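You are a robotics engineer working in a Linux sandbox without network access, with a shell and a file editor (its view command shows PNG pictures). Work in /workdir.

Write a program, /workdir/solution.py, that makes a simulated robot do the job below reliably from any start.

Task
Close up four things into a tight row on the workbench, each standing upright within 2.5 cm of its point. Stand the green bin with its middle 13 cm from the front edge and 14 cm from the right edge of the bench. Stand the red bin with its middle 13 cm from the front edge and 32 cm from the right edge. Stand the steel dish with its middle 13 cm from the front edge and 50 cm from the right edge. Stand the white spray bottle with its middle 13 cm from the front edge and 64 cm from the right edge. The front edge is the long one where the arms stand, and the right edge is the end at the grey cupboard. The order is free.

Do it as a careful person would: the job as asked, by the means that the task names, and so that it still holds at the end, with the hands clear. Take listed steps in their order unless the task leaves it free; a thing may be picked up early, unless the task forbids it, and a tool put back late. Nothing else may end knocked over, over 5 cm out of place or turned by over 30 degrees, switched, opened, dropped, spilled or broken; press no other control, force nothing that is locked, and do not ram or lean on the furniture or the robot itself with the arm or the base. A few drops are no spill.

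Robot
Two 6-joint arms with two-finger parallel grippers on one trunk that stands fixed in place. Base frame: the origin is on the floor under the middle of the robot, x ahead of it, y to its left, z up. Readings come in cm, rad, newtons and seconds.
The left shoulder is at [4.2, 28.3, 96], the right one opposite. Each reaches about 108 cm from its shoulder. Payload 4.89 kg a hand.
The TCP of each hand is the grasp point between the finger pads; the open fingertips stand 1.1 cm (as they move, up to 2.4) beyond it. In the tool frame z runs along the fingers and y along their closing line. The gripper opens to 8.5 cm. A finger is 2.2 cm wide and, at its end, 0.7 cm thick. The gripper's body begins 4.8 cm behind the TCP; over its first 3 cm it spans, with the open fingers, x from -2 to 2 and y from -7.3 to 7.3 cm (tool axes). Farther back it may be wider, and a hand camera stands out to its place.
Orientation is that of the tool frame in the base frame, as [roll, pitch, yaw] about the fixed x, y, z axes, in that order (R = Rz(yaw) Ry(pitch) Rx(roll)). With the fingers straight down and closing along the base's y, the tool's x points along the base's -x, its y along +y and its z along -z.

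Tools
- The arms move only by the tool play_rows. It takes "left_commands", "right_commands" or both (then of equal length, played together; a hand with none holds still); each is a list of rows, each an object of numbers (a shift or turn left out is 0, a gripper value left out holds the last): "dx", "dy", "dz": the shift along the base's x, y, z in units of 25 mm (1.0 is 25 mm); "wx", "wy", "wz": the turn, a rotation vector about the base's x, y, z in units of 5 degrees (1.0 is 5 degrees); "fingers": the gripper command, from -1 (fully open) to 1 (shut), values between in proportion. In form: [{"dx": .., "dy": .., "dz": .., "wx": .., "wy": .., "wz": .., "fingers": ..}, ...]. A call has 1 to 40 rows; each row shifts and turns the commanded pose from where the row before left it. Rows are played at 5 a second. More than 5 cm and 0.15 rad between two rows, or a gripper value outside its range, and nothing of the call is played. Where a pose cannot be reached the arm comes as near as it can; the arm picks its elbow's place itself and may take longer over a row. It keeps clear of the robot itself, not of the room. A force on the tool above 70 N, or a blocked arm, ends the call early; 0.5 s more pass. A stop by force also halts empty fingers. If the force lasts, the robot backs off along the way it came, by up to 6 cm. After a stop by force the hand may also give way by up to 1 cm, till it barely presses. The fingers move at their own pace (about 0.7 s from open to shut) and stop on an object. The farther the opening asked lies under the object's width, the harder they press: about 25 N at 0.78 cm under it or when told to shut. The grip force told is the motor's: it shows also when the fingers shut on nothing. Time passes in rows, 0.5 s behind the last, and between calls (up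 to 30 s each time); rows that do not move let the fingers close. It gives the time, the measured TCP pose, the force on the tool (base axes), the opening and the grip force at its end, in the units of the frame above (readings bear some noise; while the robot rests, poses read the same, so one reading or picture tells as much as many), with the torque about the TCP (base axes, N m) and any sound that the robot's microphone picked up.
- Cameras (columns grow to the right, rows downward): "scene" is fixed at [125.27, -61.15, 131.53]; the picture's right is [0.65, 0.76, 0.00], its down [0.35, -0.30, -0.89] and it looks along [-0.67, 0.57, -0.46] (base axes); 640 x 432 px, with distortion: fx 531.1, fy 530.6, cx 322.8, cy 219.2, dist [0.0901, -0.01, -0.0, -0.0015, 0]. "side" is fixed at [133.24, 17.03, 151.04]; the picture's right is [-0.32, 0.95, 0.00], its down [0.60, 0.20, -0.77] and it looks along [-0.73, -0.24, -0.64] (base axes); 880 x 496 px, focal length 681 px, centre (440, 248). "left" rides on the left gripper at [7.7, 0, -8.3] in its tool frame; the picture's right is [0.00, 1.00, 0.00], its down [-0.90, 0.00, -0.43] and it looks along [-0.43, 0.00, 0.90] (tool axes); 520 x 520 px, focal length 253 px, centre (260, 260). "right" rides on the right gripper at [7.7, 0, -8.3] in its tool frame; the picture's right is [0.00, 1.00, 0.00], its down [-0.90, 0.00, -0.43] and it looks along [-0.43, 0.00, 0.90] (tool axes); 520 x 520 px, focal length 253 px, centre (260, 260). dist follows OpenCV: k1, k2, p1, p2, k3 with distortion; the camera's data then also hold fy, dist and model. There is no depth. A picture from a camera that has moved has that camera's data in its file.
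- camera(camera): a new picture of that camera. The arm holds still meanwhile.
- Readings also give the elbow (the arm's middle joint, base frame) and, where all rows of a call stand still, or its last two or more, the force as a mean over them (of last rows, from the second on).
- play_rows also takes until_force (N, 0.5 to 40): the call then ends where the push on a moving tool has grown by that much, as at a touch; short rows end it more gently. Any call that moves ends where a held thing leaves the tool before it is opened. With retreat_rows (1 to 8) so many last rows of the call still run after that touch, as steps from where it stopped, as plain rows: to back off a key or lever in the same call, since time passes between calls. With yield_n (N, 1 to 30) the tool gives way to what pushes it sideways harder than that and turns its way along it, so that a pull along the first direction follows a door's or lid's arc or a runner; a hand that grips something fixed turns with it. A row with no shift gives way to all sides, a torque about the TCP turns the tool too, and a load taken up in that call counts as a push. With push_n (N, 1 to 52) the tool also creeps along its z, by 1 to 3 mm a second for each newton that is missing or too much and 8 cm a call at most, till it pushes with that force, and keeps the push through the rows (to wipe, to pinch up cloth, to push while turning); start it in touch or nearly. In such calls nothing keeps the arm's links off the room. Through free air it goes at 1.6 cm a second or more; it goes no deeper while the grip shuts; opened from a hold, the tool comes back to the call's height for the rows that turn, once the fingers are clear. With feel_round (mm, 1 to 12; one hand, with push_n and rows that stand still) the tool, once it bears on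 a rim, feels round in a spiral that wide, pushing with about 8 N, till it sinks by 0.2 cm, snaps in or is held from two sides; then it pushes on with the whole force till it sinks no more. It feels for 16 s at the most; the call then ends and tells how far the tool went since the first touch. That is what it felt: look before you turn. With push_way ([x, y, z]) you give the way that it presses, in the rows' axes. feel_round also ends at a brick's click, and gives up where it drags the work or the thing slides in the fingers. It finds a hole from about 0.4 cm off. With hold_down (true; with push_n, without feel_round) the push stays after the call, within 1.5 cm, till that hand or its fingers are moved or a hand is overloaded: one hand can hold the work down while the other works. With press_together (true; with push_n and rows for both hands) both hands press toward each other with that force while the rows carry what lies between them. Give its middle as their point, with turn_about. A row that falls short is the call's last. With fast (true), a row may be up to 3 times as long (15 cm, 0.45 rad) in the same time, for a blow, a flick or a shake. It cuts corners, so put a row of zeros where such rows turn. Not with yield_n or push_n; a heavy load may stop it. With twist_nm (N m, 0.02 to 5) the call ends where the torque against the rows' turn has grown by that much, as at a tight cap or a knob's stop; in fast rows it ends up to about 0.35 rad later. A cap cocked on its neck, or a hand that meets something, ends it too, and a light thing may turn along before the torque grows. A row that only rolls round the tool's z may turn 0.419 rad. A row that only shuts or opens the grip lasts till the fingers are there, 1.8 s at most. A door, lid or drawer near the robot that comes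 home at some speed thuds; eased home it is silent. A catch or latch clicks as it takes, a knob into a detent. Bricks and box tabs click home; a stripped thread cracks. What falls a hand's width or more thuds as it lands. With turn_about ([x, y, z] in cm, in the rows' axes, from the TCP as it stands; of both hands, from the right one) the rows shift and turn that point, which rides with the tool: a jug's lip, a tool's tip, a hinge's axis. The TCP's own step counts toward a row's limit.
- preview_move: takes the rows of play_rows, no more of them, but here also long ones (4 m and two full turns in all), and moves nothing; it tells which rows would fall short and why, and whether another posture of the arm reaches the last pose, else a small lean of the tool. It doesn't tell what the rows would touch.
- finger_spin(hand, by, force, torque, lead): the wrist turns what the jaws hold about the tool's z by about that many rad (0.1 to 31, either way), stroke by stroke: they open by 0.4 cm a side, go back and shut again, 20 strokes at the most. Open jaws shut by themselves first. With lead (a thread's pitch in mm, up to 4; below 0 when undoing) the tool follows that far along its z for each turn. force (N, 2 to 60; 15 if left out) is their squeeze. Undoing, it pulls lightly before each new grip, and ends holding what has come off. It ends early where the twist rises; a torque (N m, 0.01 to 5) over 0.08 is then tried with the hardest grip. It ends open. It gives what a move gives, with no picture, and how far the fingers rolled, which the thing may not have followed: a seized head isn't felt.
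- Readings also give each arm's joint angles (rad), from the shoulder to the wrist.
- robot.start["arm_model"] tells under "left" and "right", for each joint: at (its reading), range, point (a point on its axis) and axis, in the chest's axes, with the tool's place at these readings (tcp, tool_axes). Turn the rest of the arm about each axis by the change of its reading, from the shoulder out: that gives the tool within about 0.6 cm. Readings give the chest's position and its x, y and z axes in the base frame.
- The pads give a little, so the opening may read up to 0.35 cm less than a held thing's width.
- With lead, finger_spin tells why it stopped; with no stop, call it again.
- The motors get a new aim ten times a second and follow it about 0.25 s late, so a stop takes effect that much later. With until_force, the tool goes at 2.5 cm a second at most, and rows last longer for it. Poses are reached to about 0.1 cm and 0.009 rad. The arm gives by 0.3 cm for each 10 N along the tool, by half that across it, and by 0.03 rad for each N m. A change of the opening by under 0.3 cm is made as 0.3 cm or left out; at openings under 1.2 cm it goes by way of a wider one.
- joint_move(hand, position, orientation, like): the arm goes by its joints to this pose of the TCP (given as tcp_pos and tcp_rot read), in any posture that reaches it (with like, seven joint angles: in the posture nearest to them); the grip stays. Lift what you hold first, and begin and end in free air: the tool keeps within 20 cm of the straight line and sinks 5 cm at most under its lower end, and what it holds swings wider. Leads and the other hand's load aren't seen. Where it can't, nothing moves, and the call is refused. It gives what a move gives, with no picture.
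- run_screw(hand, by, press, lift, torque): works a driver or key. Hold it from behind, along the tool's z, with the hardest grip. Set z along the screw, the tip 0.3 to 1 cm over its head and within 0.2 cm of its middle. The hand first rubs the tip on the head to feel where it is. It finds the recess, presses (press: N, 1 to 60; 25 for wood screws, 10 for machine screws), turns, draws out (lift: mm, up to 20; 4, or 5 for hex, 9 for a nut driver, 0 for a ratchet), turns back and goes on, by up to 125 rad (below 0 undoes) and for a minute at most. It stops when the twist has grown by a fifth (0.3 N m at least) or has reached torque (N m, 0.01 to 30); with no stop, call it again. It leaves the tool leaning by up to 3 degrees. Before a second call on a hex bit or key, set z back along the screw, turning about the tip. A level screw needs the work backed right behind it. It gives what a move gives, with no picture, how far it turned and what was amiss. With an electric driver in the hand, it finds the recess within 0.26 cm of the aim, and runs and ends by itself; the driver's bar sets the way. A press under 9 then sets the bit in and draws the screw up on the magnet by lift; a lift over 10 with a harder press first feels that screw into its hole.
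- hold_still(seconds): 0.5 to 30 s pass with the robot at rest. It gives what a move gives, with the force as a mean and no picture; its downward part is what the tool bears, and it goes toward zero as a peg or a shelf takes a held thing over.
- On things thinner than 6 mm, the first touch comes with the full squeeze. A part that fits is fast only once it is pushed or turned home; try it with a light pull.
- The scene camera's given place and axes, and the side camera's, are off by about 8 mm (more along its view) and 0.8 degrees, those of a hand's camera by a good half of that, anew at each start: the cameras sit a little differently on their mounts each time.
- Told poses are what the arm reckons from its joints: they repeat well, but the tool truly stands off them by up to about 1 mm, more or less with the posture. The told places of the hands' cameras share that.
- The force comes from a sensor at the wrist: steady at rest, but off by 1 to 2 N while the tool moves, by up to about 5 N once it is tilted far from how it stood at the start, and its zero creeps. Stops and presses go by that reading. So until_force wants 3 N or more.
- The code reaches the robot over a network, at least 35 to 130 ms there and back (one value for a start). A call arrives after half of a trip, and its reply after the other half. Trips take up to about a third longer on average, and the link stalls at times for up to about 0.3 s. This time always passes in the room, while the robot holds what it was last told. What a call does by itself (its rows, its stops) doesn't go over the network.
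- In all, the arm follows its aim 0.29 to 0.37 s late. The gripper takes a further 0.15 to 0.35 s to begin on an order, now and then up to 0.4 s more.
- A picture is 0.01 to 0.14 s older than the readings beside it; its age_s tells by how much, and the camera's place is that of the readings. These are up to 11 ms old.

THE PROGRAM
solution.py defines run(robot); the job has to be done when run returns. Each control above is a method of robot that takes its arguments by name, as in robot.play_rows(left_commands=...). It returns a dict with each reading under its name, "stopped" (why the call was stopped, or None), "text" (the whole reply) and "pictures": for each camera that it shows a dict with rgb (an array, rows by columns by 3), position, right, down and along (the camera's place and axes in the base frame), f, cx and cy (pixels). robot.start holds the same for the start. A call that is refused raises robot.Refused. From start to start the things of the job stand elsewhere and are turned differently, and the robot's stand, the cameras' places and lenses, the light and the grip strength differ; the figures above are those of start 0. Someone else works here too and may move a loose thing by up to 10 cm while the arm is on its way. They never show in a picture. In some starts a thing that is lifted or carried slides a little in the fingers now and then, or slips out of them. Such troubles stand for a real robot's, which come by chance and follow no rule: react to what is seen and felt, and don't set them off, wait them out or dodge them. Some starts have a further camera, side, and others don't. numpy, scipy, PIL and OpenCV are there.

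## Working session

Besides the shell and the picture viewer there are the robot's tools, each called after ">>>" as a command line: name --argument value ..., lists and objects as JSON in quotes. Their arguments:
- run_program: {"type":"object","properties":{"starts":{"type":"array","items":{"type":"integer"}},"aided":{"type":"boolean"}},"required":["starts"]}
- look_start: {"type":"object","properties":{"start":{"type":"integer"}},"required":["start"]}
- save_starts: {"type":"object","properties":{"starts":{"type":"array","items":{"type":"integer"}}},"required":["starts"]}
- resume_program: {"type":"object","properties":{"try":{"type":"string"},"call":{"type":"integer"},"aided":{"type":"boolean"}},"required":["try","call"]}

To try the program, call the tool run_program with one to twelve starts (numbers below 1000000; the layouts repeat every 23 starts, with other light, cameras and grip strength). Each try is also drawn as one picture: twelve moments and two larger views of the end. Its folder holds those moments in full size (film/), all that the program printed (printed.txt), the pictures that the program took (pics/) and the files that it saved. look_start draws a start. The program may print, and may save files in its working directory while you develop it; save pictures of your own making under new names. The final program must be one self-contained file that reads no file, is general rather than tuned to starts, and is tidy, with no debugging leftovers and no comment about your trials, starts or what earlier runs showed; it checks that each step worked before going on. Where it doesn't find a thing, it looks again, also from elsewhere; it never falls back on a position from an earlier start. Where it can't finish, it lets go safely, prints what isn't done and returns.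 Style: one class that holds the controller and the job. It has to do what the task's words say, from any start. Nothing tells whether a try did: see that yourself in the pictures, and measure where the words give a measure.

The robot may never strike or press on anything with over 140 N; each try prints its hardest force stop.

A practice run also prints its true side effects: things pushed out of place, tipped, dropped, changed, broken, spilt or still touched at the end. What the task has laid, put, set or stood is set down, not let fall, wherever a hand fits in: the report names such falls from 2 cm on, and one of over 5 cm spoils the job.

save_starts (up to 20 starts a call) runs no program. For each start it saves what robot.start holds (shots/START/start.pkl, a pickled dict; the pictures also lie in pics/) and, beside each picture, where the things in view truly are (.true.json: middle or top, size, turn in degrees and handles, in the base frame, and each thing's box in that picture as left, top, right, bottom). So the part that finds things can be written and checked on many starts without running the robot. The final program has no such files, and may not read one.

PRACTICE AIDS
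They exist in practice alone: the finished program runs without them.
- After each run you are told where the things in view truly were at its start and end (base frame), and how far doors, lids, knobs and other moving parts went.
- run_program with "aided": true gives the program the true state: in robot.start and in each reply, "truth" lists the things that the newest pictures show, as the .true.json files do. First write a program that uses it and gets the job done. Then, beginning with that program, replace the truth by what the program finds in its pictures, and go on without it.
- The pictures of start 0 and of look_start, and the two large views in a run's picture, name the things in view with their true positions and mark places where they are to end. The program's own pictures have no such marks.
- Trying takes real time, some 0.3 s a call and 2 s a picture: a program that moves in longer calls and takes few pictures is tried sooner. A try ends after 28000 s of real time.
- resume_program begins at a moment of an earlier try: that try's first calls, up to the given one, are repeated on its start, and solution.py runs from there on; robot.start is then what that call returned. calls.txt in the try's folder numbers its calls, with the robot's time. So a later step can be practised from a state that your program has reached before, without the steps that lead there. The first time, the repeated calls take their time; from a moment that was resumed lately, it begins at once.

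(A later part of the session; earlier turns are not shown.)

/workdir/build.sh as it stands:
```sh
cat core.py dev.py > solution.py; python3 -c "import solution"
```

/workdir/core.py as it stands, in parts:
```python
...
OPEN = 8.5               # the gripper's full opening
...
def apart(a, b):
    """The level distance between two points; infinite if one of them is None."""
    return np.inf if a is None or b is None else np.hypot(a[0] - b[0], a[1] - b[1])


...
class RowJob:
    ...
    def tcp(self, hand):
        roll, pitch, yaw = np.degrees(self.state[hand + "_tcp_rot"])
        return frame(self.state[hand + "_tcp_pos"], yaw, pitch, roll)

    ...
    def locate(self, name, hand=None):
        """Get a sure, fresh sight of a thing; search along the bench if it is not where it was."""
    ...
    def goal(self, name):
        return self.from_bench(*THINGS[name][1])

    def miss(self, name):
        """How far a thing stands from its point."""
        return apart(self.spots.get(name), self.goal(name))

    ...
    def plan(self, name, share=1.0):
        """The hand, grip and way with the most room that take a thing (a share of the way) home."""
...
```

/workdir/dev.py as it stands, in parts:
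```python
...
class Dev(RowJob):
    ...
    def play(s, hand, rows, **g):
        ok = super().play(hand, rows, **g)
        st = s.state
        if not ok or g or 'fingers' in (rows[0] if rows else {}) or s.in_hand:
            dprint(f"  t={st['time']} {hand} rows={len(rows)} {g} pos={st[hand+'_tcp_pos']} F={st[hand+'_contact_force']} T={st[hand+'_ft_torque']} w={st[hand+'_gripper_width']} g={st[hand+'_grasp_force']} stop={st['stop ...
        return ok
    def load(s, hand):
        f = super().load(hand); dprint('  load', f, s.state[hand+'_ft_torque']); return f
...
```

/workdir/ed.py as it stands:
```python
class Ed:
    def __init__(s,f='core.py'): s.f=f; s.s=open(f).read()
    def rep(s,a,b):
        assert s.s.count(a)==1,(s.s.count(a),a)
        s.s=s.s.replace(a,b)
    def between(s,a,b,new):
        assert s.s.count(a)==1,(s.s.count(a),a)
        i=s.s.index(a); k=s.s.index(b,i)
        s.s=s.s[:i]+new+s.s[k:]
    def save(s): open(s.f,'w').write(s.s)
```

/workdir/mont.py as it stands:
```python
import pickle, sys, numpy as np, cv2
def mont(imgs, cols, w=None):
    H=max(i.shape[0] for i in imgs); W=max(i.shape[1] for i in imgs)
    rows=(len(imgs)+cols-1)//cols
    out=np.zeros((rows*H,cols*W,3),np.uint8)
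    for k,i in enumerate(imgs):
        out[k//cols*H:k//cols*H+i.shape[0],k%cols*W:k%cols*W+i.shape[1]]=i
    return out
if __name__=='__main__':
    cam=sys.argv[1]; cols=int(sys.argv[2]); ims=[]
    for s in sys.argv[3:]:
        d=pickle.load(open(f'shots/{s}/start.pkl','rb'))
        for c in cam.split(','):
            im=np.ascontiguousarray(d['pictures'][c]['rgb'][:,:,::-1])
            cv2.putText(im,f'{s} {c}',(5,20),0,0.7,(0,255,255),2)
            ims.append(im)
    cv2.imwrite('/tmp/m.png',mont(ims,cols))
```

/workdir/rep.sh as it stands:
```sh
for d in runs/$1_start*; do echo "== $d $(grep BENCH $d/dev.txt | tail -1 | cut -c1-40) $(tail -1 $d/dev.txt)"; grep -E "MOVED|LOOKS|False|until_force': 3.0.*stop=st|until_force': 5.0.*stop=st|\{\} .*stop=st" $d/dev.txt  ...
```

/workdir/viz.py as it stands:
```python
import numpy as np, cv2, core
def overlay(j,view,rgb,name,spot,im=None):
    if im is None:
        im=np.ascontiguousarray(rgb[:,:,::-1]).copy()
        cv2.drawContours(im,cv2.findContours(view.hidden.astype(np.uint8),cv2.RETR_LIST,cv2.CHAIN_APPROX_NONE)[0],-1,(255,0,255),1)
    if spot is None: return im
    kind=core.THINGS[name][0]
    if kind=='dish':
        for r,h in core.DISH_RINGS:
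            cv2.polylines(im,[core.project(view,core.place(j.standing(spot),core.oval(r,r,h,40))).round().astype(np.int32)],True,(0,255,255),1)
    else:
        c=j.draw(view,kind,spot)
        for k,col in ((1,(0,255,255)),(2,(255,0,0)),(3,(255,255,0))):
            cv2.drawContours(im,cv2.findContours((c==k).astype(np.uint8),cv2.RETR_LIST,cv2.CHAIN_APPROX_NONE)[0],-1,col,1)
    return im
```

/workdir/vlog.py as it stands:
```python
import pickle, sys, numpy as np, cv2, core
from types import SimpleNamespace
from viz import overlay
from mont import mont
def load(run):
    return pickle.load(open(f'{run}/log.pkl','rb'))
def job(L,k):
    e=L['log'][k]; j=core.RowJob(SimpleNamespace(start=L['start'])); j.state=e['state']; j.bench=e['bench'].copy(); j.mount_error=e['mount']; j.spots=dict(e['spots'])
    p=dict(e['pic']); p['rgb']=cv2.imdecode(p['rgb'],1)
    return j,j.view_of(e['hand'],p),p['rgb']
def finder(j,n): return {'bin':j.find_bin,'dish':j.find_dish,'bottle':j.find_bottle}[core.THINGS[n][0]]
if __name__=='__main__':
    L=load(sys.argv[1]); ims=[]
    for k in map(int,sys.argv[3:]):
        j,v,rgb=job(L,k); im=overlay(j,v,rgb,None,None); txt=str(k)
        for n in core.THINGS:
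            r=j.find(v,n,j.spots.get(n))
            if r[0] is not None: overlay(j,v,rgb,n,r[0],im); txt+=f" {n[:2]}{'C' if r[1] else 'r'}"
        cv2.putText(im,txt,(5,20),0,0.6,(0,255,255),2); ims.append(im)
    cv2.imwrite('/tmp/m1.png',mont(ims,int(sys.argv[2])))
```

```bash
cd /workdir && sh rep.sh 012 20; grep -h -E "^PLAN|EDGES" runs/012_*/dev.txt | cut -c1-150; cat runs/012_start22/dev.txt | cut -c1-170 | grep -v "stock"
```

```text
== runs/012_start13 BENCH [ 54.78 -60.48  78.  ] 0.06 {'left cpu 17.421283414
== runs/012_start19 BENCH [ 60.21 -61.26  78.  ] -0.12 {'lef cpu 18.793742381
view 26 check steel dish: False [-0.9 -1.6  0. ] (0.44, 0.4)
view 28 right t=173.3 confirm steel dish True LOOKS=2 [73.4  7.5  0. ] MOVED [76.7 16.   0. ]
== runs/012_start2 BENCH [ 59.75 -51.    78.  ] -0.05 {'lef cpu 21.24216581
  t=267.6 left rows=45 {'until_force': 3.0} pos=[66.77, 12.86, 104.89] F=[0.5, 0.1, -8.2] T=[0.04, 0.06, 0.0] w=2.4 g=37.3 stop=stopped in row 1 (left hand): the force on the tool changed by
CARRY spray bottle False
== runs/012_start20 BENCH [ 55.12 -56.16  78.  ] 0.12 {'left cpu 22.109554936
  t=220.7 left rows=32 {'until_force': 3.0} pos=[67.95, 34.09, 104.85] F=[0.4, -0.9, -0.1] T=[-0.01, 0.11, 0.0] w=2.52 g=0.3 stop=stopped in row 15 (left hand): the force on the tool changed
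CARRY spray bottle False
  t=264.8 left rows=25 {'until_force': 3.0} pos=[67.76, 12.23, 104.88] F=[0.2, 0.3, -8.7] T=[-0.06, -0.02, -0.01] w=2.4 g=21.5 stop=stopped in row 19 (left hand): the force on the tool chang
CARRY spray bottle False
== runs/012_start21 BENCH [ 54.66 -56.23  78.  ] -0.18 {'lef cpu 23.102420863
view 20 check red bin: False [  3.6  -4.2 180.1] 
view 22 right t=111.3 confirm red bin True LOOKS=2 [ 66.4 -11.2  -0.1] MOVED [63.2 -6.6 -0.1]
  t=194.4 left rows=30 {'until_force': 3.0} pos=[61.65, 28.12, 83.83] F=[0.5, -0.5, 0.7] T=[0.08, 0.08, 0.0] w=0.72 g=0.1 stop=stopped in row 10 (left hand): the force on the tool changed by
CARRY steel dish False
== runs/012_start22 BENCH [ 55.02 -56.16  78.  ] -0.0 {'left cpu 28.603367568
CARRY green bin False
  t=175.9 right rows=18 {'until_force': 3.0} pos=[68.35, -3.95, 90.13] F=[-0.1, -0.4, -0.2] T=[0.0, -0.01, -0.01] w=0.68 g=0.7 stop=stopped in row 10 (right hand): the force on the tool chan
CARRY red bin False
  t=325.1 left rows=40 {'until_force': 3.0} pos=[68.02, 43.03, 104.86] F=[-0.1, -1.2, 1.4] T=[0.06, -0.03, -0.02] w=2.51 g=0.5 stop=stopped in row 18 (left hand): the force on the tool chang
CARRY spray bottle False
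  t=370.6 left rows=31 {'until_force': 3.0} pos=[67.88, 30.21, 104.85] F=[0.4, -1.1, 0.7] T=[0.07, -0.02, -0.02] w=2.51 g=0.1 stop=stopped in row 13 (left hand): the force on the tool change
CARRY spray bottle False
EDGES [np.float64(-0.493583066655492), np.float64(0.013826387483189853)]
PLAN green bin right score=3.8 open=4.5 at [ 63.4 -43.   88.7] rpy [2. 0. 0.] -> [ 68.1 -53.8  88.7] end [ 67.8 -46.5   0.1]
PLAN red bin right score=3.8 open=4.5 at [65.9 -9.1 88.7] rpy [-2.  0. -0.] -> [ 68.  -21.2  88.7] end [ 67.7 -28.5   0.1]
PLAN steel dish right score=2.8 open=4.5 at [64.1 16.8 82.4] rpy [ 20.   0. -60.] -> [ 60.4 -10.5  82.4] end [ 67.7 -10.5 -89.9]
PLAN spray bottle left score=3.7 open=7.0 at [ 62.5  35.9 103.4] rpy [0. 0. 1.] -> [ 67.7   3.5 103.4] end [67.7  3.5  0.1]
EDGES [np.float64(-0.0325888800952871), np.float64(0.05124384718165787)]
PLAN green bin right score=3.8 open=4.5 at [ 71.1 -32.4  88.7] rpy [-2.  0. -0.] -> [ 73.6 -40.   88.7] end [ 73.2 -47.3  -0.1]
PLAN red bin right score=3.7 open=4.5 at [69.1 -0.9 88.7] rpy [-2.  0. -0.] -> [ 73.6 -22.   88.7] end [ 73.3 -29.3  -0.1]
PLAN steel dish right score=2.9 open=4.5 at [70.4 19.6 82.4] rpy [-20.  -0.  60.] -> [67.  -7.6 82.4] end [ 73.3 -11.3  59.9]
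PLAN steel dish left score=3.1 open=4.5 at [69.7  1.2 82.4] rpy [ 20.   0. -30.] -> [ 66.  -11.3  82.4] end [ 73.3 -11.3 -90.1]
PLAN spray bottle left score=3.7 open=7.0 at [ 69.3  37.3 103.4] rpy [ 0.  0. -0.] -> [ 73.3   2.7 103.4] end [73.3  2.7 -0.1]
EDGES [np.float64(-0.03389536942293309), np.float64(0.08306201134546605)]
PLAN green bin right score=3.8 open=4.5 at [ 70.3 -24.1  88.7] rpy [ 2.  0. -0.] -> [ 73.1 -44.3  88.7] end [ 72.8 -37.   -0. ]
PLAN red bin right score=3.6 open=4.5 at [73.3  8.2 88.7] rpy [-2.  0.  0.] -> [ 73.1 -11.7  88.7] end [ 72.8 -19.   -0. ]
PLAN steel dish left score=3.5 open=4.5 at [63.4 28.5 82.4] rpy [-20.   0.  60.] -> [66.5  2.6 82.4] end [72.8 -1.  60. ]
PLAN spray bottle left score=3.7 open=7.0 at [ 65.1  64.3 103.4] rpy [0. 0. 0.] -> [ 72.8  13.  103.4] end [72.8 13.  -0. ]
PLAN spray bottle left score=3.5 open=7.0 at [ 66.5  12.8 103.4] rpy [ 0.  0. -0.] -> [ 72.8  13.  103.4] end [72.8 13.  -0. ]
EDGES [np.float64(-0.1555470691823489), np.float64(-0.011491318438838865)]
PLAN green bin right score=3.8 open=4.5 at [ 73.1 -44.4  88.7] rpy [2. 0. 1.] -> [ 68.4 -49.4  88.7] end [ 68.1 -42.1   0.1]
PLAN red bin right score=3.7 open=4.5 at [66.8 -3.7 88.7] rpy [-2.  0. -0.] -> [ 68.3 -16.8  88.7] end [ 68.  -24.1   0.1]
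PLAN steel dish left score=3.5 open=4.5 at [56.8 31.9 82.4] rpy [-20.   0.  60.] -> [61.7 -2.5 82.4] end [68.  -6.1 60.1]
PLAN spray bottle left score=3.8 open=7.0 at [ 72.1  41.6 103.4] rpy [0. 0. 1.] -> [ 68.    7.9 103.4] end [68.   7.9  0.1]
PLAN spray bottle left score=3.6 open=7.0 at [ 67.8  34.  103.4] rpy [0. 0. 1.] -> [ 68.    7.9 103.4] end [68.   7.9  0.1]
PLAN spray bottle left score=3.5 open=7.0 at [ 67.7  12.4 103.4] rpy [-0. -8.  2.] -> [ 68.    7.9 103.4] end [68.   7.9  0.1]
EDGES [np.float64(-0.049642953183837345), np.float64(-0.015609088252639652)]
PLAN green bin right score=3.8 open=4.5 at [ 64.3 -35.4  88.7] rpy [ 2.  0. -0.] -> [ 68.  -49.6  88.7] end [ 67.7 -42.3  -0.2]
PLAN red bin right score=3.7 open=4.5 at [63.5  0.7 88.7] rpy [-2.  0. -0.] -> [ 68.1 -17.   88.7] end [ 67.8 -24.3  -0.2]
PLAN red bin left score=3.6 open=4.5 at [66.9 -3.6 88.7] rpy [-2.  0. -1.] -> [ 68.1 -17.   88.7] end [ 67.8 -24.3  -0.2]
PLAN steel dish left score=3.5 open=4.5 at [62.7 31.2 82.4] rpy [-20.   0.  60.] -> [61.5 -2.6 82.4] end [67.8 -6.3 59.8]
PLAN steel dish left score=3.4 open=4.5 at [61.4 24.2 82.4] rpy [ 20.   0. -90.] -> [60.5 -6.2 82.4] end [ 67.8  -6.3 -90.2]
PLAN spray bottle left score=3.8 open=7.0 at [ 73.   48.8 103.4] rpy [ 0.  0. -0.] -> [ 67.9   7.7 103.4] end [67.9  7.7 -0.2]
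EDGES [np.float64(-0.051738878704206154), np.float64(-0.0005887991527212346)]
PLAN green bin right score=3.8 open=4.5 at [ 72.8 -39.1  88.7] rpy [ 2.  0. -1.] -> [ 68.3 -49.5  88.7] end [ 68.  -42.2  -0. ]
PLAN green bin right score=3.6 open=4.5 at [ 72.9 -39.   88.7] rpy [ 2.  0. -2.] -> [ 68.3 -49.5  88.7] end [ 68.  -42.2  -0. ]
PLAN red bin right score=3.7 open=4.5 at [69.  -1.5 88.7] rpy [-2.  0. -0.] -> [ 68.3 -16.9  88.7] end [ 68.  -24.2  -0. ]
PLAN red bin left score=3.6 open=4.5 at [67.8 -4.  88.7] rpy [-2.  0. -1.] -> [ 68.3 -16.9  88.7] end [ 68.  -24.2  -0. ]
PLAN steel dish left score=3.5 open=4.5 at [65.3 17.5 82.4] rpy [-20.   0.  60.] -> [61.7 -2.5 82.4] end [68.  -6.2 60. ]
PLAN spray bottle left score=3.8 open=7.0 at [ 69.8  57.1 103.4] rpy [0. 0. 0.] -> [ 68.    7.8 103.4] end [68.   7.8 -0. ]
PLAN spray bottle left score=3.6 open=7.0 at [ 67.9  43.1 103.4] rpy [0. 0. 1.] -> [ 68.    7.8 103.4] end [68.   7.8 -0. ]
PLAN spray bottle left score=3.5 open=7.0 at [ 68.1  30.  103.4] rpy [ 0. -8.  0.] -> [ 68.    7.8 103.4] end [68.   7.8 -0. ]
EDGES [np.float64(-0.051738878704206154), np.float64(-0.0005887991527212346)]
BENCH [ 55.02 -56.16  78.  ] -0.0 {'left': [-0.31, -0.23, 0.42], 'right': [0.04, 0.19, -0.04]}
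view 9 right t=32.5 confirm green bin True  [ 72.7 -31.8  -0.2] 
view 10 right t=35.8 confirm red bin True  [68.6 -8.8 -0.5] 
view 11 left t=43.4 confirm steel dish True  [71.7 13.9  0. ] 
view 15 left t=61.0 confirm spray bottle True  [69.9 57.1  0.3] 
view 16 right t=66.7 confirm green bin True  [ 72.6 -31.8  -0.7] 
PLAN green bin right score=3.8 open=4.5 at [ 72.8 -39.1  88.7] rpy [ 2.  0. -1.] -> [ 68.3 -49.5  88.7] end [ 68.  -42.2  -0. ]
  t=68.6 right rows=1 {} pos=[76.47, -31.82, 113.69] F=[0.4, 0.0, 0.7] T=[-0.01, 0.07, 0.02] w=4.53 g=0.0 stop=None []
view 17 check green bin: True [ 0.1 -0.1 -0.6] 
  t=75.6 right rows=9 {'until_force': 5.0} pos=[72.9, -39.18, 88.77] F=[-0.1, 0.0, 0.9] T=[-0.01, -0.01, 0.01] w=4.53 g=0.0 stop=None []
view 18 check green bin: True [ 0.  -0.1 -0.6] 
  load -0.8 [-0.02, 0.0, 0.0]
  t=78.7 right rows=1 {} pos=[72.89, -39.19, 88.78] F=[-0.5, -0.4, 1.0] T=[-0.13, 0.12, 0.09] w=0.28 g=27.0 stop=None []
  t=80.5 right rows=5 {} pos=[72.9, -39.07, 90.61] F=[0.1, 1.1, 1.3] T=[-0.08, -0.09, 0.03] w=0.28 g=26.5 stop=None []
  load -1.3 [-0.15, -0.47, 0.01]
  t=83.0 right rows=8 {'until_force': 6.0} pos=[72.86, -39.09, 90.6] F=[-1.8, 0.3, 1.4] T=[-0.12, -0.32, 0.03] w=0.28 g=26.7 stop=stopped in row 3 (right hand): the force
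  t=84.5 right rows=1 {} pos=[72.86, -39.09, 90.6] F=[-0.8, 0.3, -0.5] T=[-0.05, -0.11, -0.01] w=4.5 g=0.1 stop=None []
CARRY green bin False
  t=91.1 right rows=1 {} pos=[76.49, -31.68, 113.71] F=[-0.1, -0.2, 0.1] T=[0.01, -0.02, 0.0] w=8.49 g=0.1 stop=None []
view 19 right t=91.1 confirm green bin True  [ 72.8 -31.7  -1.8] 
view 20 left t=98.3 confirm steel dish True  [71.7 13.9  0. ] 
view 21 left t=102.0 confirm spray bottle True  [69.9 57.2  0.3] 
view 22 right t=107.6 confirm green bin True  [ 72.8 -31.7  -1.8] 
PLAN green bin right score=3.6 open=4.5 at [ 72.9 -39.   88.7] rpy [ 2.  0. -2.] -> [ 68.3 -49.5  88.7] end [ 68.  -42.2  -0. ]
  t=109.5 right rows=1 {} pos=[76.56, -31.73, 113.66] F=[0.3, -0.1, 0.4] T=[0.01, 0.05, 0.0] w=4.5 g=0.1 stop=None []
view 23 check green bin: True [ 0.1 -0.1 -0.3] 
  t=116.6 right rows=9 {'until_force': 5.0} pos=[72.9, -39.05, 88.71] F=[-0.2, 0.1, 0.1] T=[-0.01, -0.02, 0.03] w=4.5 g=0.0 stop=None []
view 24 check green bin: True [ 0.  -0.1 -0.1] 
  load -0.0 [0.0, 0.01, 0.01]
  t=119.8 right rows=1 {} pos=[72.86, -39.05, 88.72] F=[-2.1, 0.2, 1.1] T=[0.0, 0.16, 0.22] w=0.31 g=26.6 stop=None []
  t=121.5 right rows=5 {} pos=[72.88, -38.95, 90.59] F=[-0.8, -0.2, -3.6] T=[-0.26, 0.2, 0.16] w=0.31 g=26.5 stop=None []
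  load 3.0 [-0.26, 0.21, 0.18]
  t=130.2 right rows=17 {'until_force': 3.0} pos=[68.4, -49.46, 90.15] F=[0.6, 0.8, -2.6] T=[-0.39, 0.1, 0.0] w=0.28 g=27.1 stop=None []
  t=132.4 right rows=7 {'until_force': 6.0} pos=[68.36, -49.46, 88.71] F=[-0.5, 0.4, -1.7] T=[-0.33, -0.1, 0.0] w=0.28 g=26.5 stop=stopped in row 7 (right hand): the forc
  t=133.9 right rows=1 {} pos=[68.35, -49.47, 88.72] F=[0.5, 0.5, 0.4] T=[-0.08, 0.06, 0.02] w=4.5 g=0.1 stop=None []
CARRY green bin True
  t=140.8 right rows=1 {} pos=[72.05, -42.01, 113.75] F=[0.3, 0.0, 0.5] T=[-0.02, 0.05, 0.0] w=8.49 g=0.0 stop=None []
view 25 right t=140.8 confirm green bin True  [ 68.2 -42.1  -0.9] 
view 26 right t=144.6 confirm red bin True  [68.7 -8.7 -0.1] 
view 27 left t=151.0 confirm spray bottle True  [69.9 57.2  0.6] 
view 28 right t=157.2 confirm red bin True  [68.6 -8.8 -0.2] 
PLAN red bin right score=3.7 open=4.5 at [69.  -1.5 88.7] rpy [-2.  0. -0.] -> [ 68.3 -16.9  88.7] end [ 68.  -24.2  -0. ]
  t=159.3 right rows=1 {} pos=[72.4, -8.69, 113.62] F=[-0.9, 0.0, 0.5] T=[-0.02, -0.12, 0.01] w=4.5 g=0.0 stop=None []
view 29 check red bin: True [-0.2  0.2  0.2] 
  t=166.4 right rows=9 {'until_force': 5.0} pos=[68.99, -1.45, 88.66] F=[0.1, 0.3, 0.7] T=[-0.05, 0.01, 0.02] w=4.5 g=0.0 stop=None []
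view 30 check red bin: True [-0.2  0.2  0.5] 
  load -0.7 [-0.02, 0.04, 0.02]
  t=169.7 right rows=1 {} pos=[69.0, -1.45, 88.68] F=[0.1, 0.5, 0.7] T=[0.03, -0.19, -0.02] w=0.28 g=26.7 stop=None []
  t=171.5 right rows=5 {} pos=[68.95, -1.47, 90.6] F=[-0.1, 0.3, -2.7] T=[0.19, 0.0, -0.01] w=0.28 g=26.6 stop=None []
  load 2.6 [0.16, 0.0, 0.01]
  t=175.9 right rows=18 {'until_force': 3.0} pos=[68.35, -3.95, 90.13] F=[-0.1, -0.4, -0.2] T=[0.0, -0.01, -0.01] w=0.68 g=0.7 stop=stopped in row 10 (right hand): the fo
  t=177.3 right rows=7 {'until_force': 6.0} pos=[68.35, -3.95, 90.12] F=[-0.7, 0.0, 4.8] T=[0.03, 0.33, 0.01] w=0.28 g=26.6 stop=stopped in row 4 (right hand): the force 
  t=178.8 right rows=1 {} pos=[68.35, -3.94, 90.12] F=[0.2, -0.1, 0.0] T=[0.01, 0.02, 0.0] w=4.5 g=0.1 stop=None []
CARRY red bin False
  t=185.4 right rows=1 {} pos=[71.72, -11.24, 113.72] F=[0.0, 0.6, 0.2] T=[-0.09, 0.01, 0.0] w=8.49 g=0.0 stop=None []
view 31 right t=185.4 confirm red bin True  [ 67.8 -11.4  -1. ] 
view 32 right t=189.0 confirm green bin True  [ 68.1 -42.   -0.8] 
view 33 left t=194.3 confirm spray bottle True  [69.9 57.2 -0. ] 
view 34 left t=199.0 confirm red bin True  [ 67.4 -11.3  -0.8] 
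PLAN red bin left score=3.6 open=4.5 at [67.8 -4.  88.7] rpy [-2.  0. -1.] -> [ 68.3 -16.9  88.7] end [ 68.  -24.2  -0. ]
  t=200.9 left rows=1 {} pos=[66.75, -7.52, 113.68] F=[0.5, 0.4, 1.0] T=[-0.05, 0.08, 0.0] w=4.53 g=0.2 stop=None []
view 35 check red bin: True [0.2 0.1 0.7] 
  t=208.0 left rows=9 {'until_force': 5.0} pos=[67.8, -3.98, 88.66] F=[0.1, 0.4, 0.9] T=[-0.06, 0.01, 0.01] w=4.53 g=0.1 stop=None []
view 36 check red bin: True [0.3 0.1 0.8] 
  load -0.7 [-0.05, 0.0, 0.0]
  t=211.1 left rows=1 {} pos=[67.79, -3.97, 88.67] F=[1.0, 0.3, 0.9] T=[0.09, 0.13, 0.06] w=0.28 g=26.8 stop=None []
  t=212.8 left rows=5 {} pos=[67.75, -3.98, 90.52] F=[0.0, 1.2, -3.2] T=[0.08, 0.0, -0.02] w=0.28 g=26.7 stop=None []
  load 2.8 [0.17, 0.06, -0.02]
  t=221.1 left rows=17 {'until_force': 3.0} pos=[68.31, -16.82, 90.19] F=[-0.1, 0.2, -3.0] T=[0.21, -0.01, -0.01] w=0.28 g=26.6 stop=None []
  t=223.4 left rows=7 {'until_force': 6.0} pos=[68.31, -16.81, 88.67] F=[-0.4, 0.2, -0.3] T=[0.22, 0.05, 0.0] w=0.28 g=26.4 stop=stopped in row 7 (left hand): the force o
  t=224.9 left rows=1 {} pos=[68.25, -16.89, 88.68] F=[0.6, 0.2, 1.1] T=[-0.02, 0.07, 0.0] w=4.5 g=0.2 stop=None []
CARRY red bin True
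  t=231.5 left rows=1 {} pos=[61.31, -13.56, 113.73] F=[1.0, 0.5, 0.5] T=[-0.07, 0.14, -0.01] w=8.49 g=0.1 stop=None []
view 37 left t=231.5 confirm red bin True  [ 67.8 -23.8   0. ] 
view 38 right t=239.3 confirm green bin True  [ 68.2 -42.   -0.8] 
view 39 left t=244.6 confirm spray bottle True  [69.8 57.1  0.3] 
view 40 left t=248.4 confirm steel dish True  [71.6 13.9  0. ] 
PLAN steel dish left score=3.5 open=4.5 at [65.3 17.5 82.4] rpy [-20.   0.  60.] -> [61.7 -2.5 82.4] end [68.  -6.2 60. ]
  t=250.3 left rows=1 {} pos=[73.45, 13.9, 113.63] F=[-0.1, 0.2, 1.3] T=[-0.02, -0.01, -0.02] w=4.5 g=0.1 stop=None []
view 41 check steel dish: True [-0.1 -0.   0. ] (0.44, 0.36)
  t=258.3 left rows=8 {'until_force': 5.0} pos=[65.25, 17.5, 82.42] F=[0.6, -0.3, 0.1] T=[0.04, 0.1, -0.02] w=4.5 g=0.1 stop=None []
view 42 check steel dish: True [-0.1 -0.4  0. ] (0.4, 0.27)
  load -0.3 [-0.01, 0.08, -0.04]
  t=261.6 left rows=1 {} pos=[65.28, 17.52, 82.43] F=[1.1, -0.3, 0.4] T=[0.05, 0.13, 0.05] w=0.47 g=29.1 stop=None []
  t=263.3 left rows=5 {} pos=[65.33, 17.51, 84.31] F=[0.6, 0.0, -2.7] T=[0.11, 0.27, -0.05] w=0.47 g=29.5 stop=None []
  load 2.9 [0.13, 0.33, -0.06]
  t=275.4 left rows=23 {'until_force': 3.0} pos=[61.64, -2.43, 83.77] F=[0.7, 0.1, -2.9] T=[0.11, 0.29, -0.05] w=0.47 g=28.9 stop=None []
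  t=277.7 left rows=7 {'until_force': 6.0} pos=[61.67, -2.4, 82.38] F=[1.2, -0.5, -2.0] T=[0.1, 0.28, -0.02] w=0.47 g=29.3 stop=stopped in row 7 (left hand): the force on
  t=279.0 left rows=1 {} pos=[61.67, -2.39, 82.38] F=[0.8, -0.4, 0.3] T=[0.06, 0.12, -0.02] w=4.5 g=0.1 stop=None []
CARRY steel dish True
  t=287.4 left rows=1 {} pos=[68.59, -5.13, 113.7] F=[-0.3, 0.1, 1.0] T=[-0.01, -0.04, -0.03] w=8.49 g=0.0 stop=None []
view 43 left t=287.4 confirm steel dish True  [67.8 -6.3  0. ] 
view 44 right t=294.9 confirm green bin True  [ 68.1 -42.   -0.7] 
view 45 left t=300.3 confirm spray bottle True  [69.8 57.1  0.3] 
view 46 left t=302.2 confirm spray bottle True  [69.8 57.1  0.1] 
PLAN spray bottle left score=3.8 open=7.0 at [ 69.8  57.1 103.4] rpy [0. 0. 0.] -> [ 68.    7.8 103.4] end [68.   7.8 -0. ]
  t=304.1 left rows=1 {} pos=[65.64, 50.12, 113.75] F=[-0.1, -0.1, 0.4] T=[0.02, 0.0, -0.03] w=7.01 g=0.0 stop=None []
view 47 check spray bottle: True [-0.1 -0.1 -1. ] [6008.0, 0.93, 1.0, 953.0, 0.96, 21.0, 0.0]
  t=310.5 left rows=9 {'until_force': 5.0} pos=[69.81, 57.11, 103.44] F=[0.4, 0.6, 1.4] T=[-0.08, 0.05, -0.01] w=7.01 g=0.0 stop=None []
view 48 check spray bottle: True [-0.   0.   0.5] [14414.0, 0.68, 1.0, 3120.0, 0.96, 37.0, 0.0]
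  load -1.3 [-0.09, 0.06, 0.0]
  t=314.0 left rows=1 {} pos=[69.81, 57.09, 103.45] F=[0.5, -0.1, 1.4] T=[-0.1, 0.06, -0.04] w=2.39 g=30.9 stop=None []
  t=315.7 left rows=5 {} pos=[69.81, 57.14, 105.25] F=[-0.3, 0.3, -7.1] T=[-0.04, -0.02, -0.04] w=2.39 g=30.7 stop=None []
  load 7.6 [-0.03, -0.03, -0.04]
  t=325.1 left rows=40 {'until_force': 3.0} pos=[68.02, 43.03, 104.86] F=[-0.1, -1.2, 1.4] T=[0.06, -0.03, -0.02] w=2.51 g=0.5 stop=stopped in row 18 (left hand): the for
  t=326.5 left rows=7 {'until_force': 6.0} pos=[68.02, 43.03, 104.84] F=[0.0, -0.9, 1.1] T=[0.11, -0.11, -0.03] w=2.39 g=30.6 stop=stopped in row 4 (left hand): the force
  t=328.2 left rows=1 {} pos=[68.0, 43.04, 104.82] F=[-0.4, -0.7, 1.0] T=[0.12, -0.05, -0.02] w=7.01 g=0.0 stop=None []
CARRY spray bottle False
  t=334.0 left rows=1 {} pos=[63.7, 36.05, 113.65] F=[0.0, -0.1, 0.6] T=[0.05, 0.01, -0.02] w=8.49 g=0.1 stop=None []
view 49 left t=334.0 confirm spray bottle True  [67.9 43.1  0.2] 
view 50 right t=339.5 confirm green bin True  [ 68.1 -42.   -0.9] 
view 51 right t=343.2 confirm steel dish True  [68.2 -6.3  0. ] 
view 52 left t=349.2 confirm spray bottle True  [67.9 43.1  0.5] 
PLAN spray bottle left score=3.6 open=7.0 at [ 67.9  43.1 103.4] rpy [0. 0. 1.] -> [ 68.    7.8 103.4] end [68.   7.8 -0. ]
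  t=351.2 left rows=1 {} pos=[63.74, 36.07, 113.79] F=[-0.3, 0.1, 0.5] T=[-0.01, -0.05, -0.03] w=7.01 g=0.2 stop=None []
view 53 check spray bottle: True [-0.1 -0.2 -1.2] [6087.0, 0.93, 1.0, 953.0, 0.97, 22.0, 0.0]
  t=357.6 left rows=9 {'until_force': 5.0} pos=[67.9, 43.13, 103.41] F=[0.3, -0.4, 0.7] T=[0.07, 0.04, 0.0] w=7.01 g=0.2 stop=None []
view 54 check spray bottle: True [-0.  -0.   0.1] [14492.0, 0.71, 1.0, 3192.0, 0.96, 33.0, 0.03]
  load -0.8 [0.04, 0.04, 0.0]
  t=360.9 left rows=1 {} pos=[67.9, 43.11, 103.41] F=[0.3, -0.9, 0.7] T=[0.01, 0.04, -0.03] w=2.39 g=31.0 stop=None []
  t=362.6 left rows=5 {} pos=[67.91, 43.14, 105.23] F=[-0.5, 0.1, -7.7] T=[0.02, -0.07, -0.05] w=2.39 g=30.8 stop=None []
  load 8.0 [0.03, -0.05, -0.04]
  t=370.6 left rows=31 {'until_force': 3.0} pos=[67.88, 30.21, 104.85] F=[0.4, -1.1, 0.7] T=[0.07, -0.02, -0.02] w=2.51 g=0.1 stop=stopped in row 13 (left hand): the forc
  t=371.9 left rows=7 {'until_force': 6.0} pos=[67.88, 30.18, 104.83] F=[0.1, -0.5, 1.4] T=[0.04, -0.05, -0.01] w=2.39 g=30.8 stop=stopped in row 3 (left hand): the force
  t=373.7 left rows=1 {} pos=[67.86, 30.29, 104.84] F=[-0.6, -0.2, 0.7] T=[0.03, -0.11, -0.02] w=7.04 g=0.1 stop=None []
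CARRY spray bottle False
  t=379.4 left rows=1 {} pos=[63.77, 23.11, 113.73] F=[-0.1, 0.2, 0.6] T=[-0.01, -0.01, -0.03] w=8.53 g=0.0 stop=None []
view 55 left t=379.4 confirm spray bottle True  [68.1 30.1 -0.2] 
view 56 right t=385.6 confirm green bin True  [ 68.1 -42.   -0.9] 
view 57 left t=391.4 confirm spray bottle True  [68.1 30.   0. ] 
PLAN spray bottle left score=3.5 open=7.0 at [ 68.1  30.  103.4] rpy [ 0. -8.  0.] -> [ 68.    7.8 103.4] end [68.   7.8 -0. ]
  t=393.7 left rows=1 {} pos=[63.9, 23.11, 113.65] F=[-0.2, 0.1, 0.6] T=[0.0, -0.02, -0.03] w=7.04 g=0.1 stop=None []
view 58 check spray bottle: True [-0.1 -0.1 -0.1] [7019.0, 0.93, 1.0, 1153.0, 0.92, 56.0, 0.12]
  t=399.8 left rows=9 {'until_force': 5.0} pos=[68.1, 30.03, 103.41] F=[-0.3, 0.3, 0.6] T=[-0.03, -0.02, -0.02] w=7.04 g=0.1 stop=None []
view 59 check spray bottle: True [-0.1  0.   1.6] [15098.0, 0.75, 1.0, 4492.0, 0.92, 68.0, 0.12]
  load -0.4 [-0.01, -0.03, -0.01]
  t=403.5 left rows=1 {} pos=[68.1, 30.01, 103.42] F=[-0.1, 0.0, 0.6] T=[-0.06, -0.01, -0.02] w=2.39 g=30.6 stop=None []
  t=405.3 left rows=5 {} pos=[68.14, 30.07, 105.27] F=[0.3, 0.1, -8.0] T=[0.0, 0.04, -0.04] w=2.39 g=30.5 stop=None []
  load 7.6 [0.02, 0.06, -0.04]
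  t=417.2 left rows=22 {'until_force': 3.0} pos=[68.0, 7.8, 104.8] F=[0.3, 0.6, -7.6] T=[-0.06, 0.05, -0.04] w=2.39 g=31.4 stop=None []
  t=419.5 left rows=7 {'until_force': 6.0} pos=[67.99, 7.82, 103.44] F=[-0.4, 0.1, -4.7] T=[-0.03, 0.04, -0.03] w=2.39 g=30.5 stop=stopped in row 7 (left hand): the force
  t=421.4 left rows=1 {} pos=[68.03, 7.81, 103.44] F=[0.0, 0.1, 0.8] T=[0.01, 0.03, -0.02] w=7.04 g=0.0 stop=None []
CARRY spray bottle True
  t=427.0 left rows=1 {} pos=[63.72, 0.85, 113.62] F=[-0.3, 0.5, 0.9] T=[-0.05, -0.03, -0.02] w=8.53 g=0.0 stop=None []
view 60 left t=427.0 confirm spray bottle True  [67.8  7.8  0.6] 
view 61 right t=434.2 confirm green bin True  [ 68.2 -42.   -0.7] 
cpu 28.603367568
```

View /workdir/runs/012_start20/film.png

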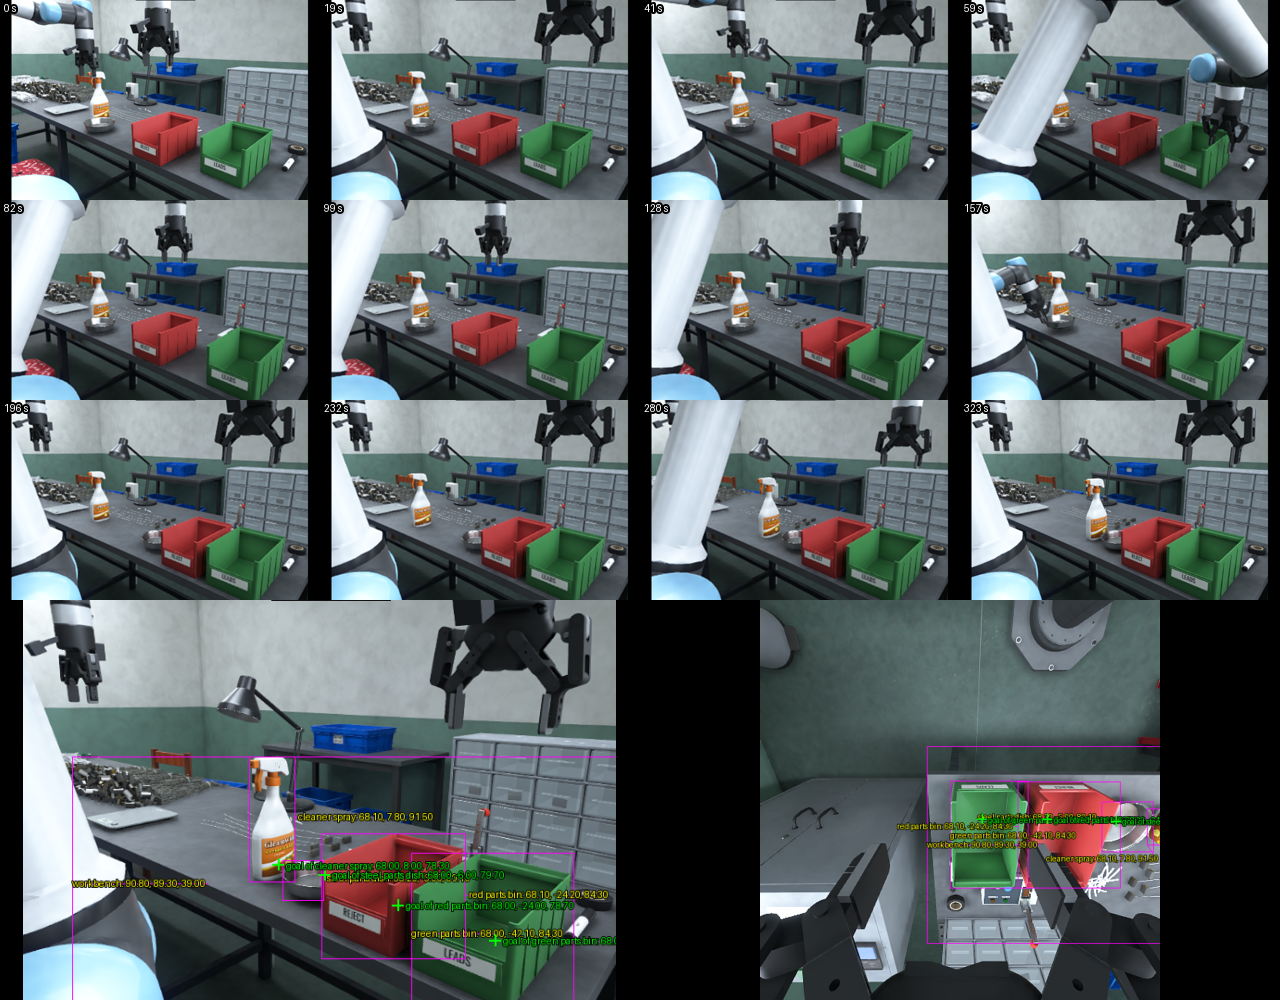

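```bash
cd /workdir && grep -n -A14 "PLAN steel dish right" runs/012_start19/dev.txt | cut -c1-200; python3 vlog.py runs/012_start19 3 24 25 26 27 28 29
```

```text
61:PLAN steel dish right score=2.9 open=4.5 at [70.4 19.6 82.4] rpy [-20.  -0.  60.] -> [67.  -7.6 82.4] end [ 73.3 -11.3  59.9]
62-  t=159.4 right rows=1 {} pos=[67.67, 7.09, 113.61] F=[0.0, -0.6, 0.1] T=[0.09, -0.01, -0.01] w=4.49 g=0.1 stop=None []
63-view 26 check steel dish: False [-0.9 -1.6  0. ] (0.44, 0.4)
64-  t=171.4 right rows=1 {} pos=[67.32, 7.11, 113.64] F=[0.3, 0.4, -0.3] T=[-0.04, 0.03, 0.0] w=8.47 g=0.1 stop=None []
65-  stock 28: fresh+ ['red b'] hints {'spray': [69.9, 37.3, 2.2]}
66-view 28 right t=173.3 confirm steel dish True LOOKS=2 [73.4  7.5  0. ] MOVED [76.7 16.   0. ]
67-  stock 29: fresh+ [] hints {}
68-view 29 right t=177.9 confirm green bin True  [ 73.2 -47.4  -0.3] 
69-  stock 30: fresh+ [] hints {}
70-view 30 left t=184.0 confirm spray bottle True  [69.3 37.3 -0.3] 
71-  stock 31: fresh+ [] hints {}
72-view 31 left t=187.2 confirm steel dish True  [73.4  7.6  0. ] 
73-PLAN steel dish left score=3.1 open=4.5 at [69.7  1.2 82.4] rpy [ 20.   0. -30.] -> [ 66.  -11.3  82.4] end [ 73.3 -11.3 -90.1]
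74-  t=189.1 left rows=1 {} pos=[75.13, 7.54, 113.68] F=[-0.2, 0.5, 0.4] T=[-0.08, -0.01, -0.01] w=4.52 g=0.0 stop=None []
75-view 32 check steel dish: True [-0.2  0.2  0. ] (0.48, 0.46)
```

View /tmp/m1.png

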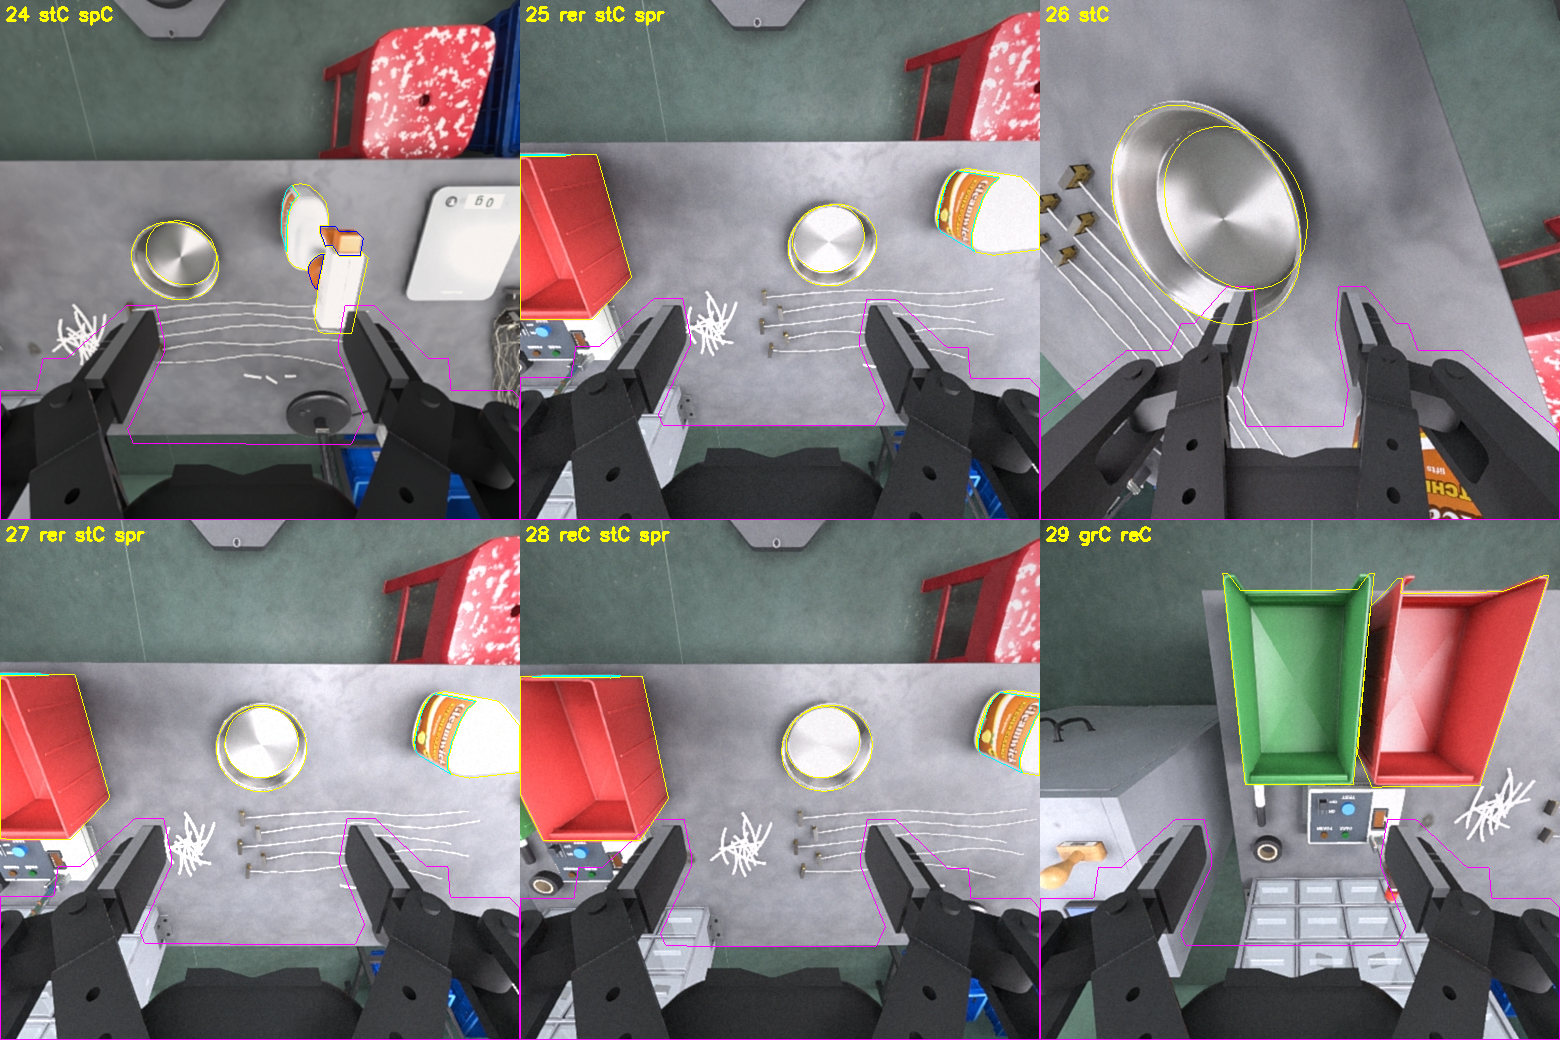

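```bash
cd /workdir && cat > /tmp/p2.py <<'E'
import sys; sys.path.insert(0,'/workdir')
from ed import Ed
e=Ed()
e.rep('MAX_TRIES = 12           # at moving each thing','MAX_TRIES = 9            # in a row, that bring a thing no nearer to its point')
e.between('    def play(self, hand, rows, **guard):','    def load(self, hand):','''    def play(self, hand, rows, **guard):
        """Play rows; False if the robot stopped before their end."""
        self.state = self.robot.play_rows(**{hand + "_commands": rows}, **guard)
        return not self.state["stopped"]

    def move(self, hand, poses, speed=20.0, **guard):
        """Go in straight lines through poses, easing in and out; False if stopped on the way."""
        calls, here = [], self.tcp(hand)
        for there in poses:
            shift = there[:3, 3] - here[:3, 3]
            turn = Rotation.from_matrix(there[:3, :3] @ here[:3, :3].T).as_rotvec(degrees=True)
            length = max(np.linalg.norm(shift) * 5.0 / speed,
                         np.linalg.norm(turn) / min(7.5, 0.6 * speed))
            if length < 0.02:
                continue
            count = min(MAX_ROWS, int(np.ceil(length)) + 2)
            shares = np.minimum(3, np.minimum(np.arange(count) + 1, count - np.arange(count)))
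            steps = np.outer(shares / shares.sum(), np.r_[shift / 2.5, turn / 5.0])
            if not calls or len(calls[-1]) + count > MAX_ROWS:
                calls.append([])
            calls[-1] += [dict(zip(("dx", "dy", "dz", "wx", "wy", "wz"), step)) for step in steps.tolist()]
            here = there
        return all(self.play(hand, rows, **guard) for rows in calls)

    def set_opening(self, hand, opening):
        """Bring the empty or opening fingers to a width."""
        for _ in range(3):
            if abs(self.state[hand + "_gripper_width"] - opening) < 0.35:
                return
            self.play(hand, [{"fingers": 1.0 - 2.0 * opening / OPEN}])

''')
e.rep('''ARM_RADIUS = 5.0 ''','''MAX_ROWS = 40            # in one call
ARM_RADIUS = 5.0 ''')
e.rep('self.set_opening(hand, 0.0)','self.play(hand, [{"fingers": 1.0}])')
e.rep('''            self.locate(name, plan.hand)
        return True''','''            self.locate(name, plan.hand)
            if self.miss(name) < apart(plan.spot, self.goal(name)) - 3.0:
                self.tries[name] = 0
        return True''')
e.rep("self.tries = Counter()                         # at moving each thing","self.tries = Counter()                         # at each thing, since it last came nearer")
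e.save()
E
python3 /tmp/p2.py && sh build.sh
```

```text
(no output)
```

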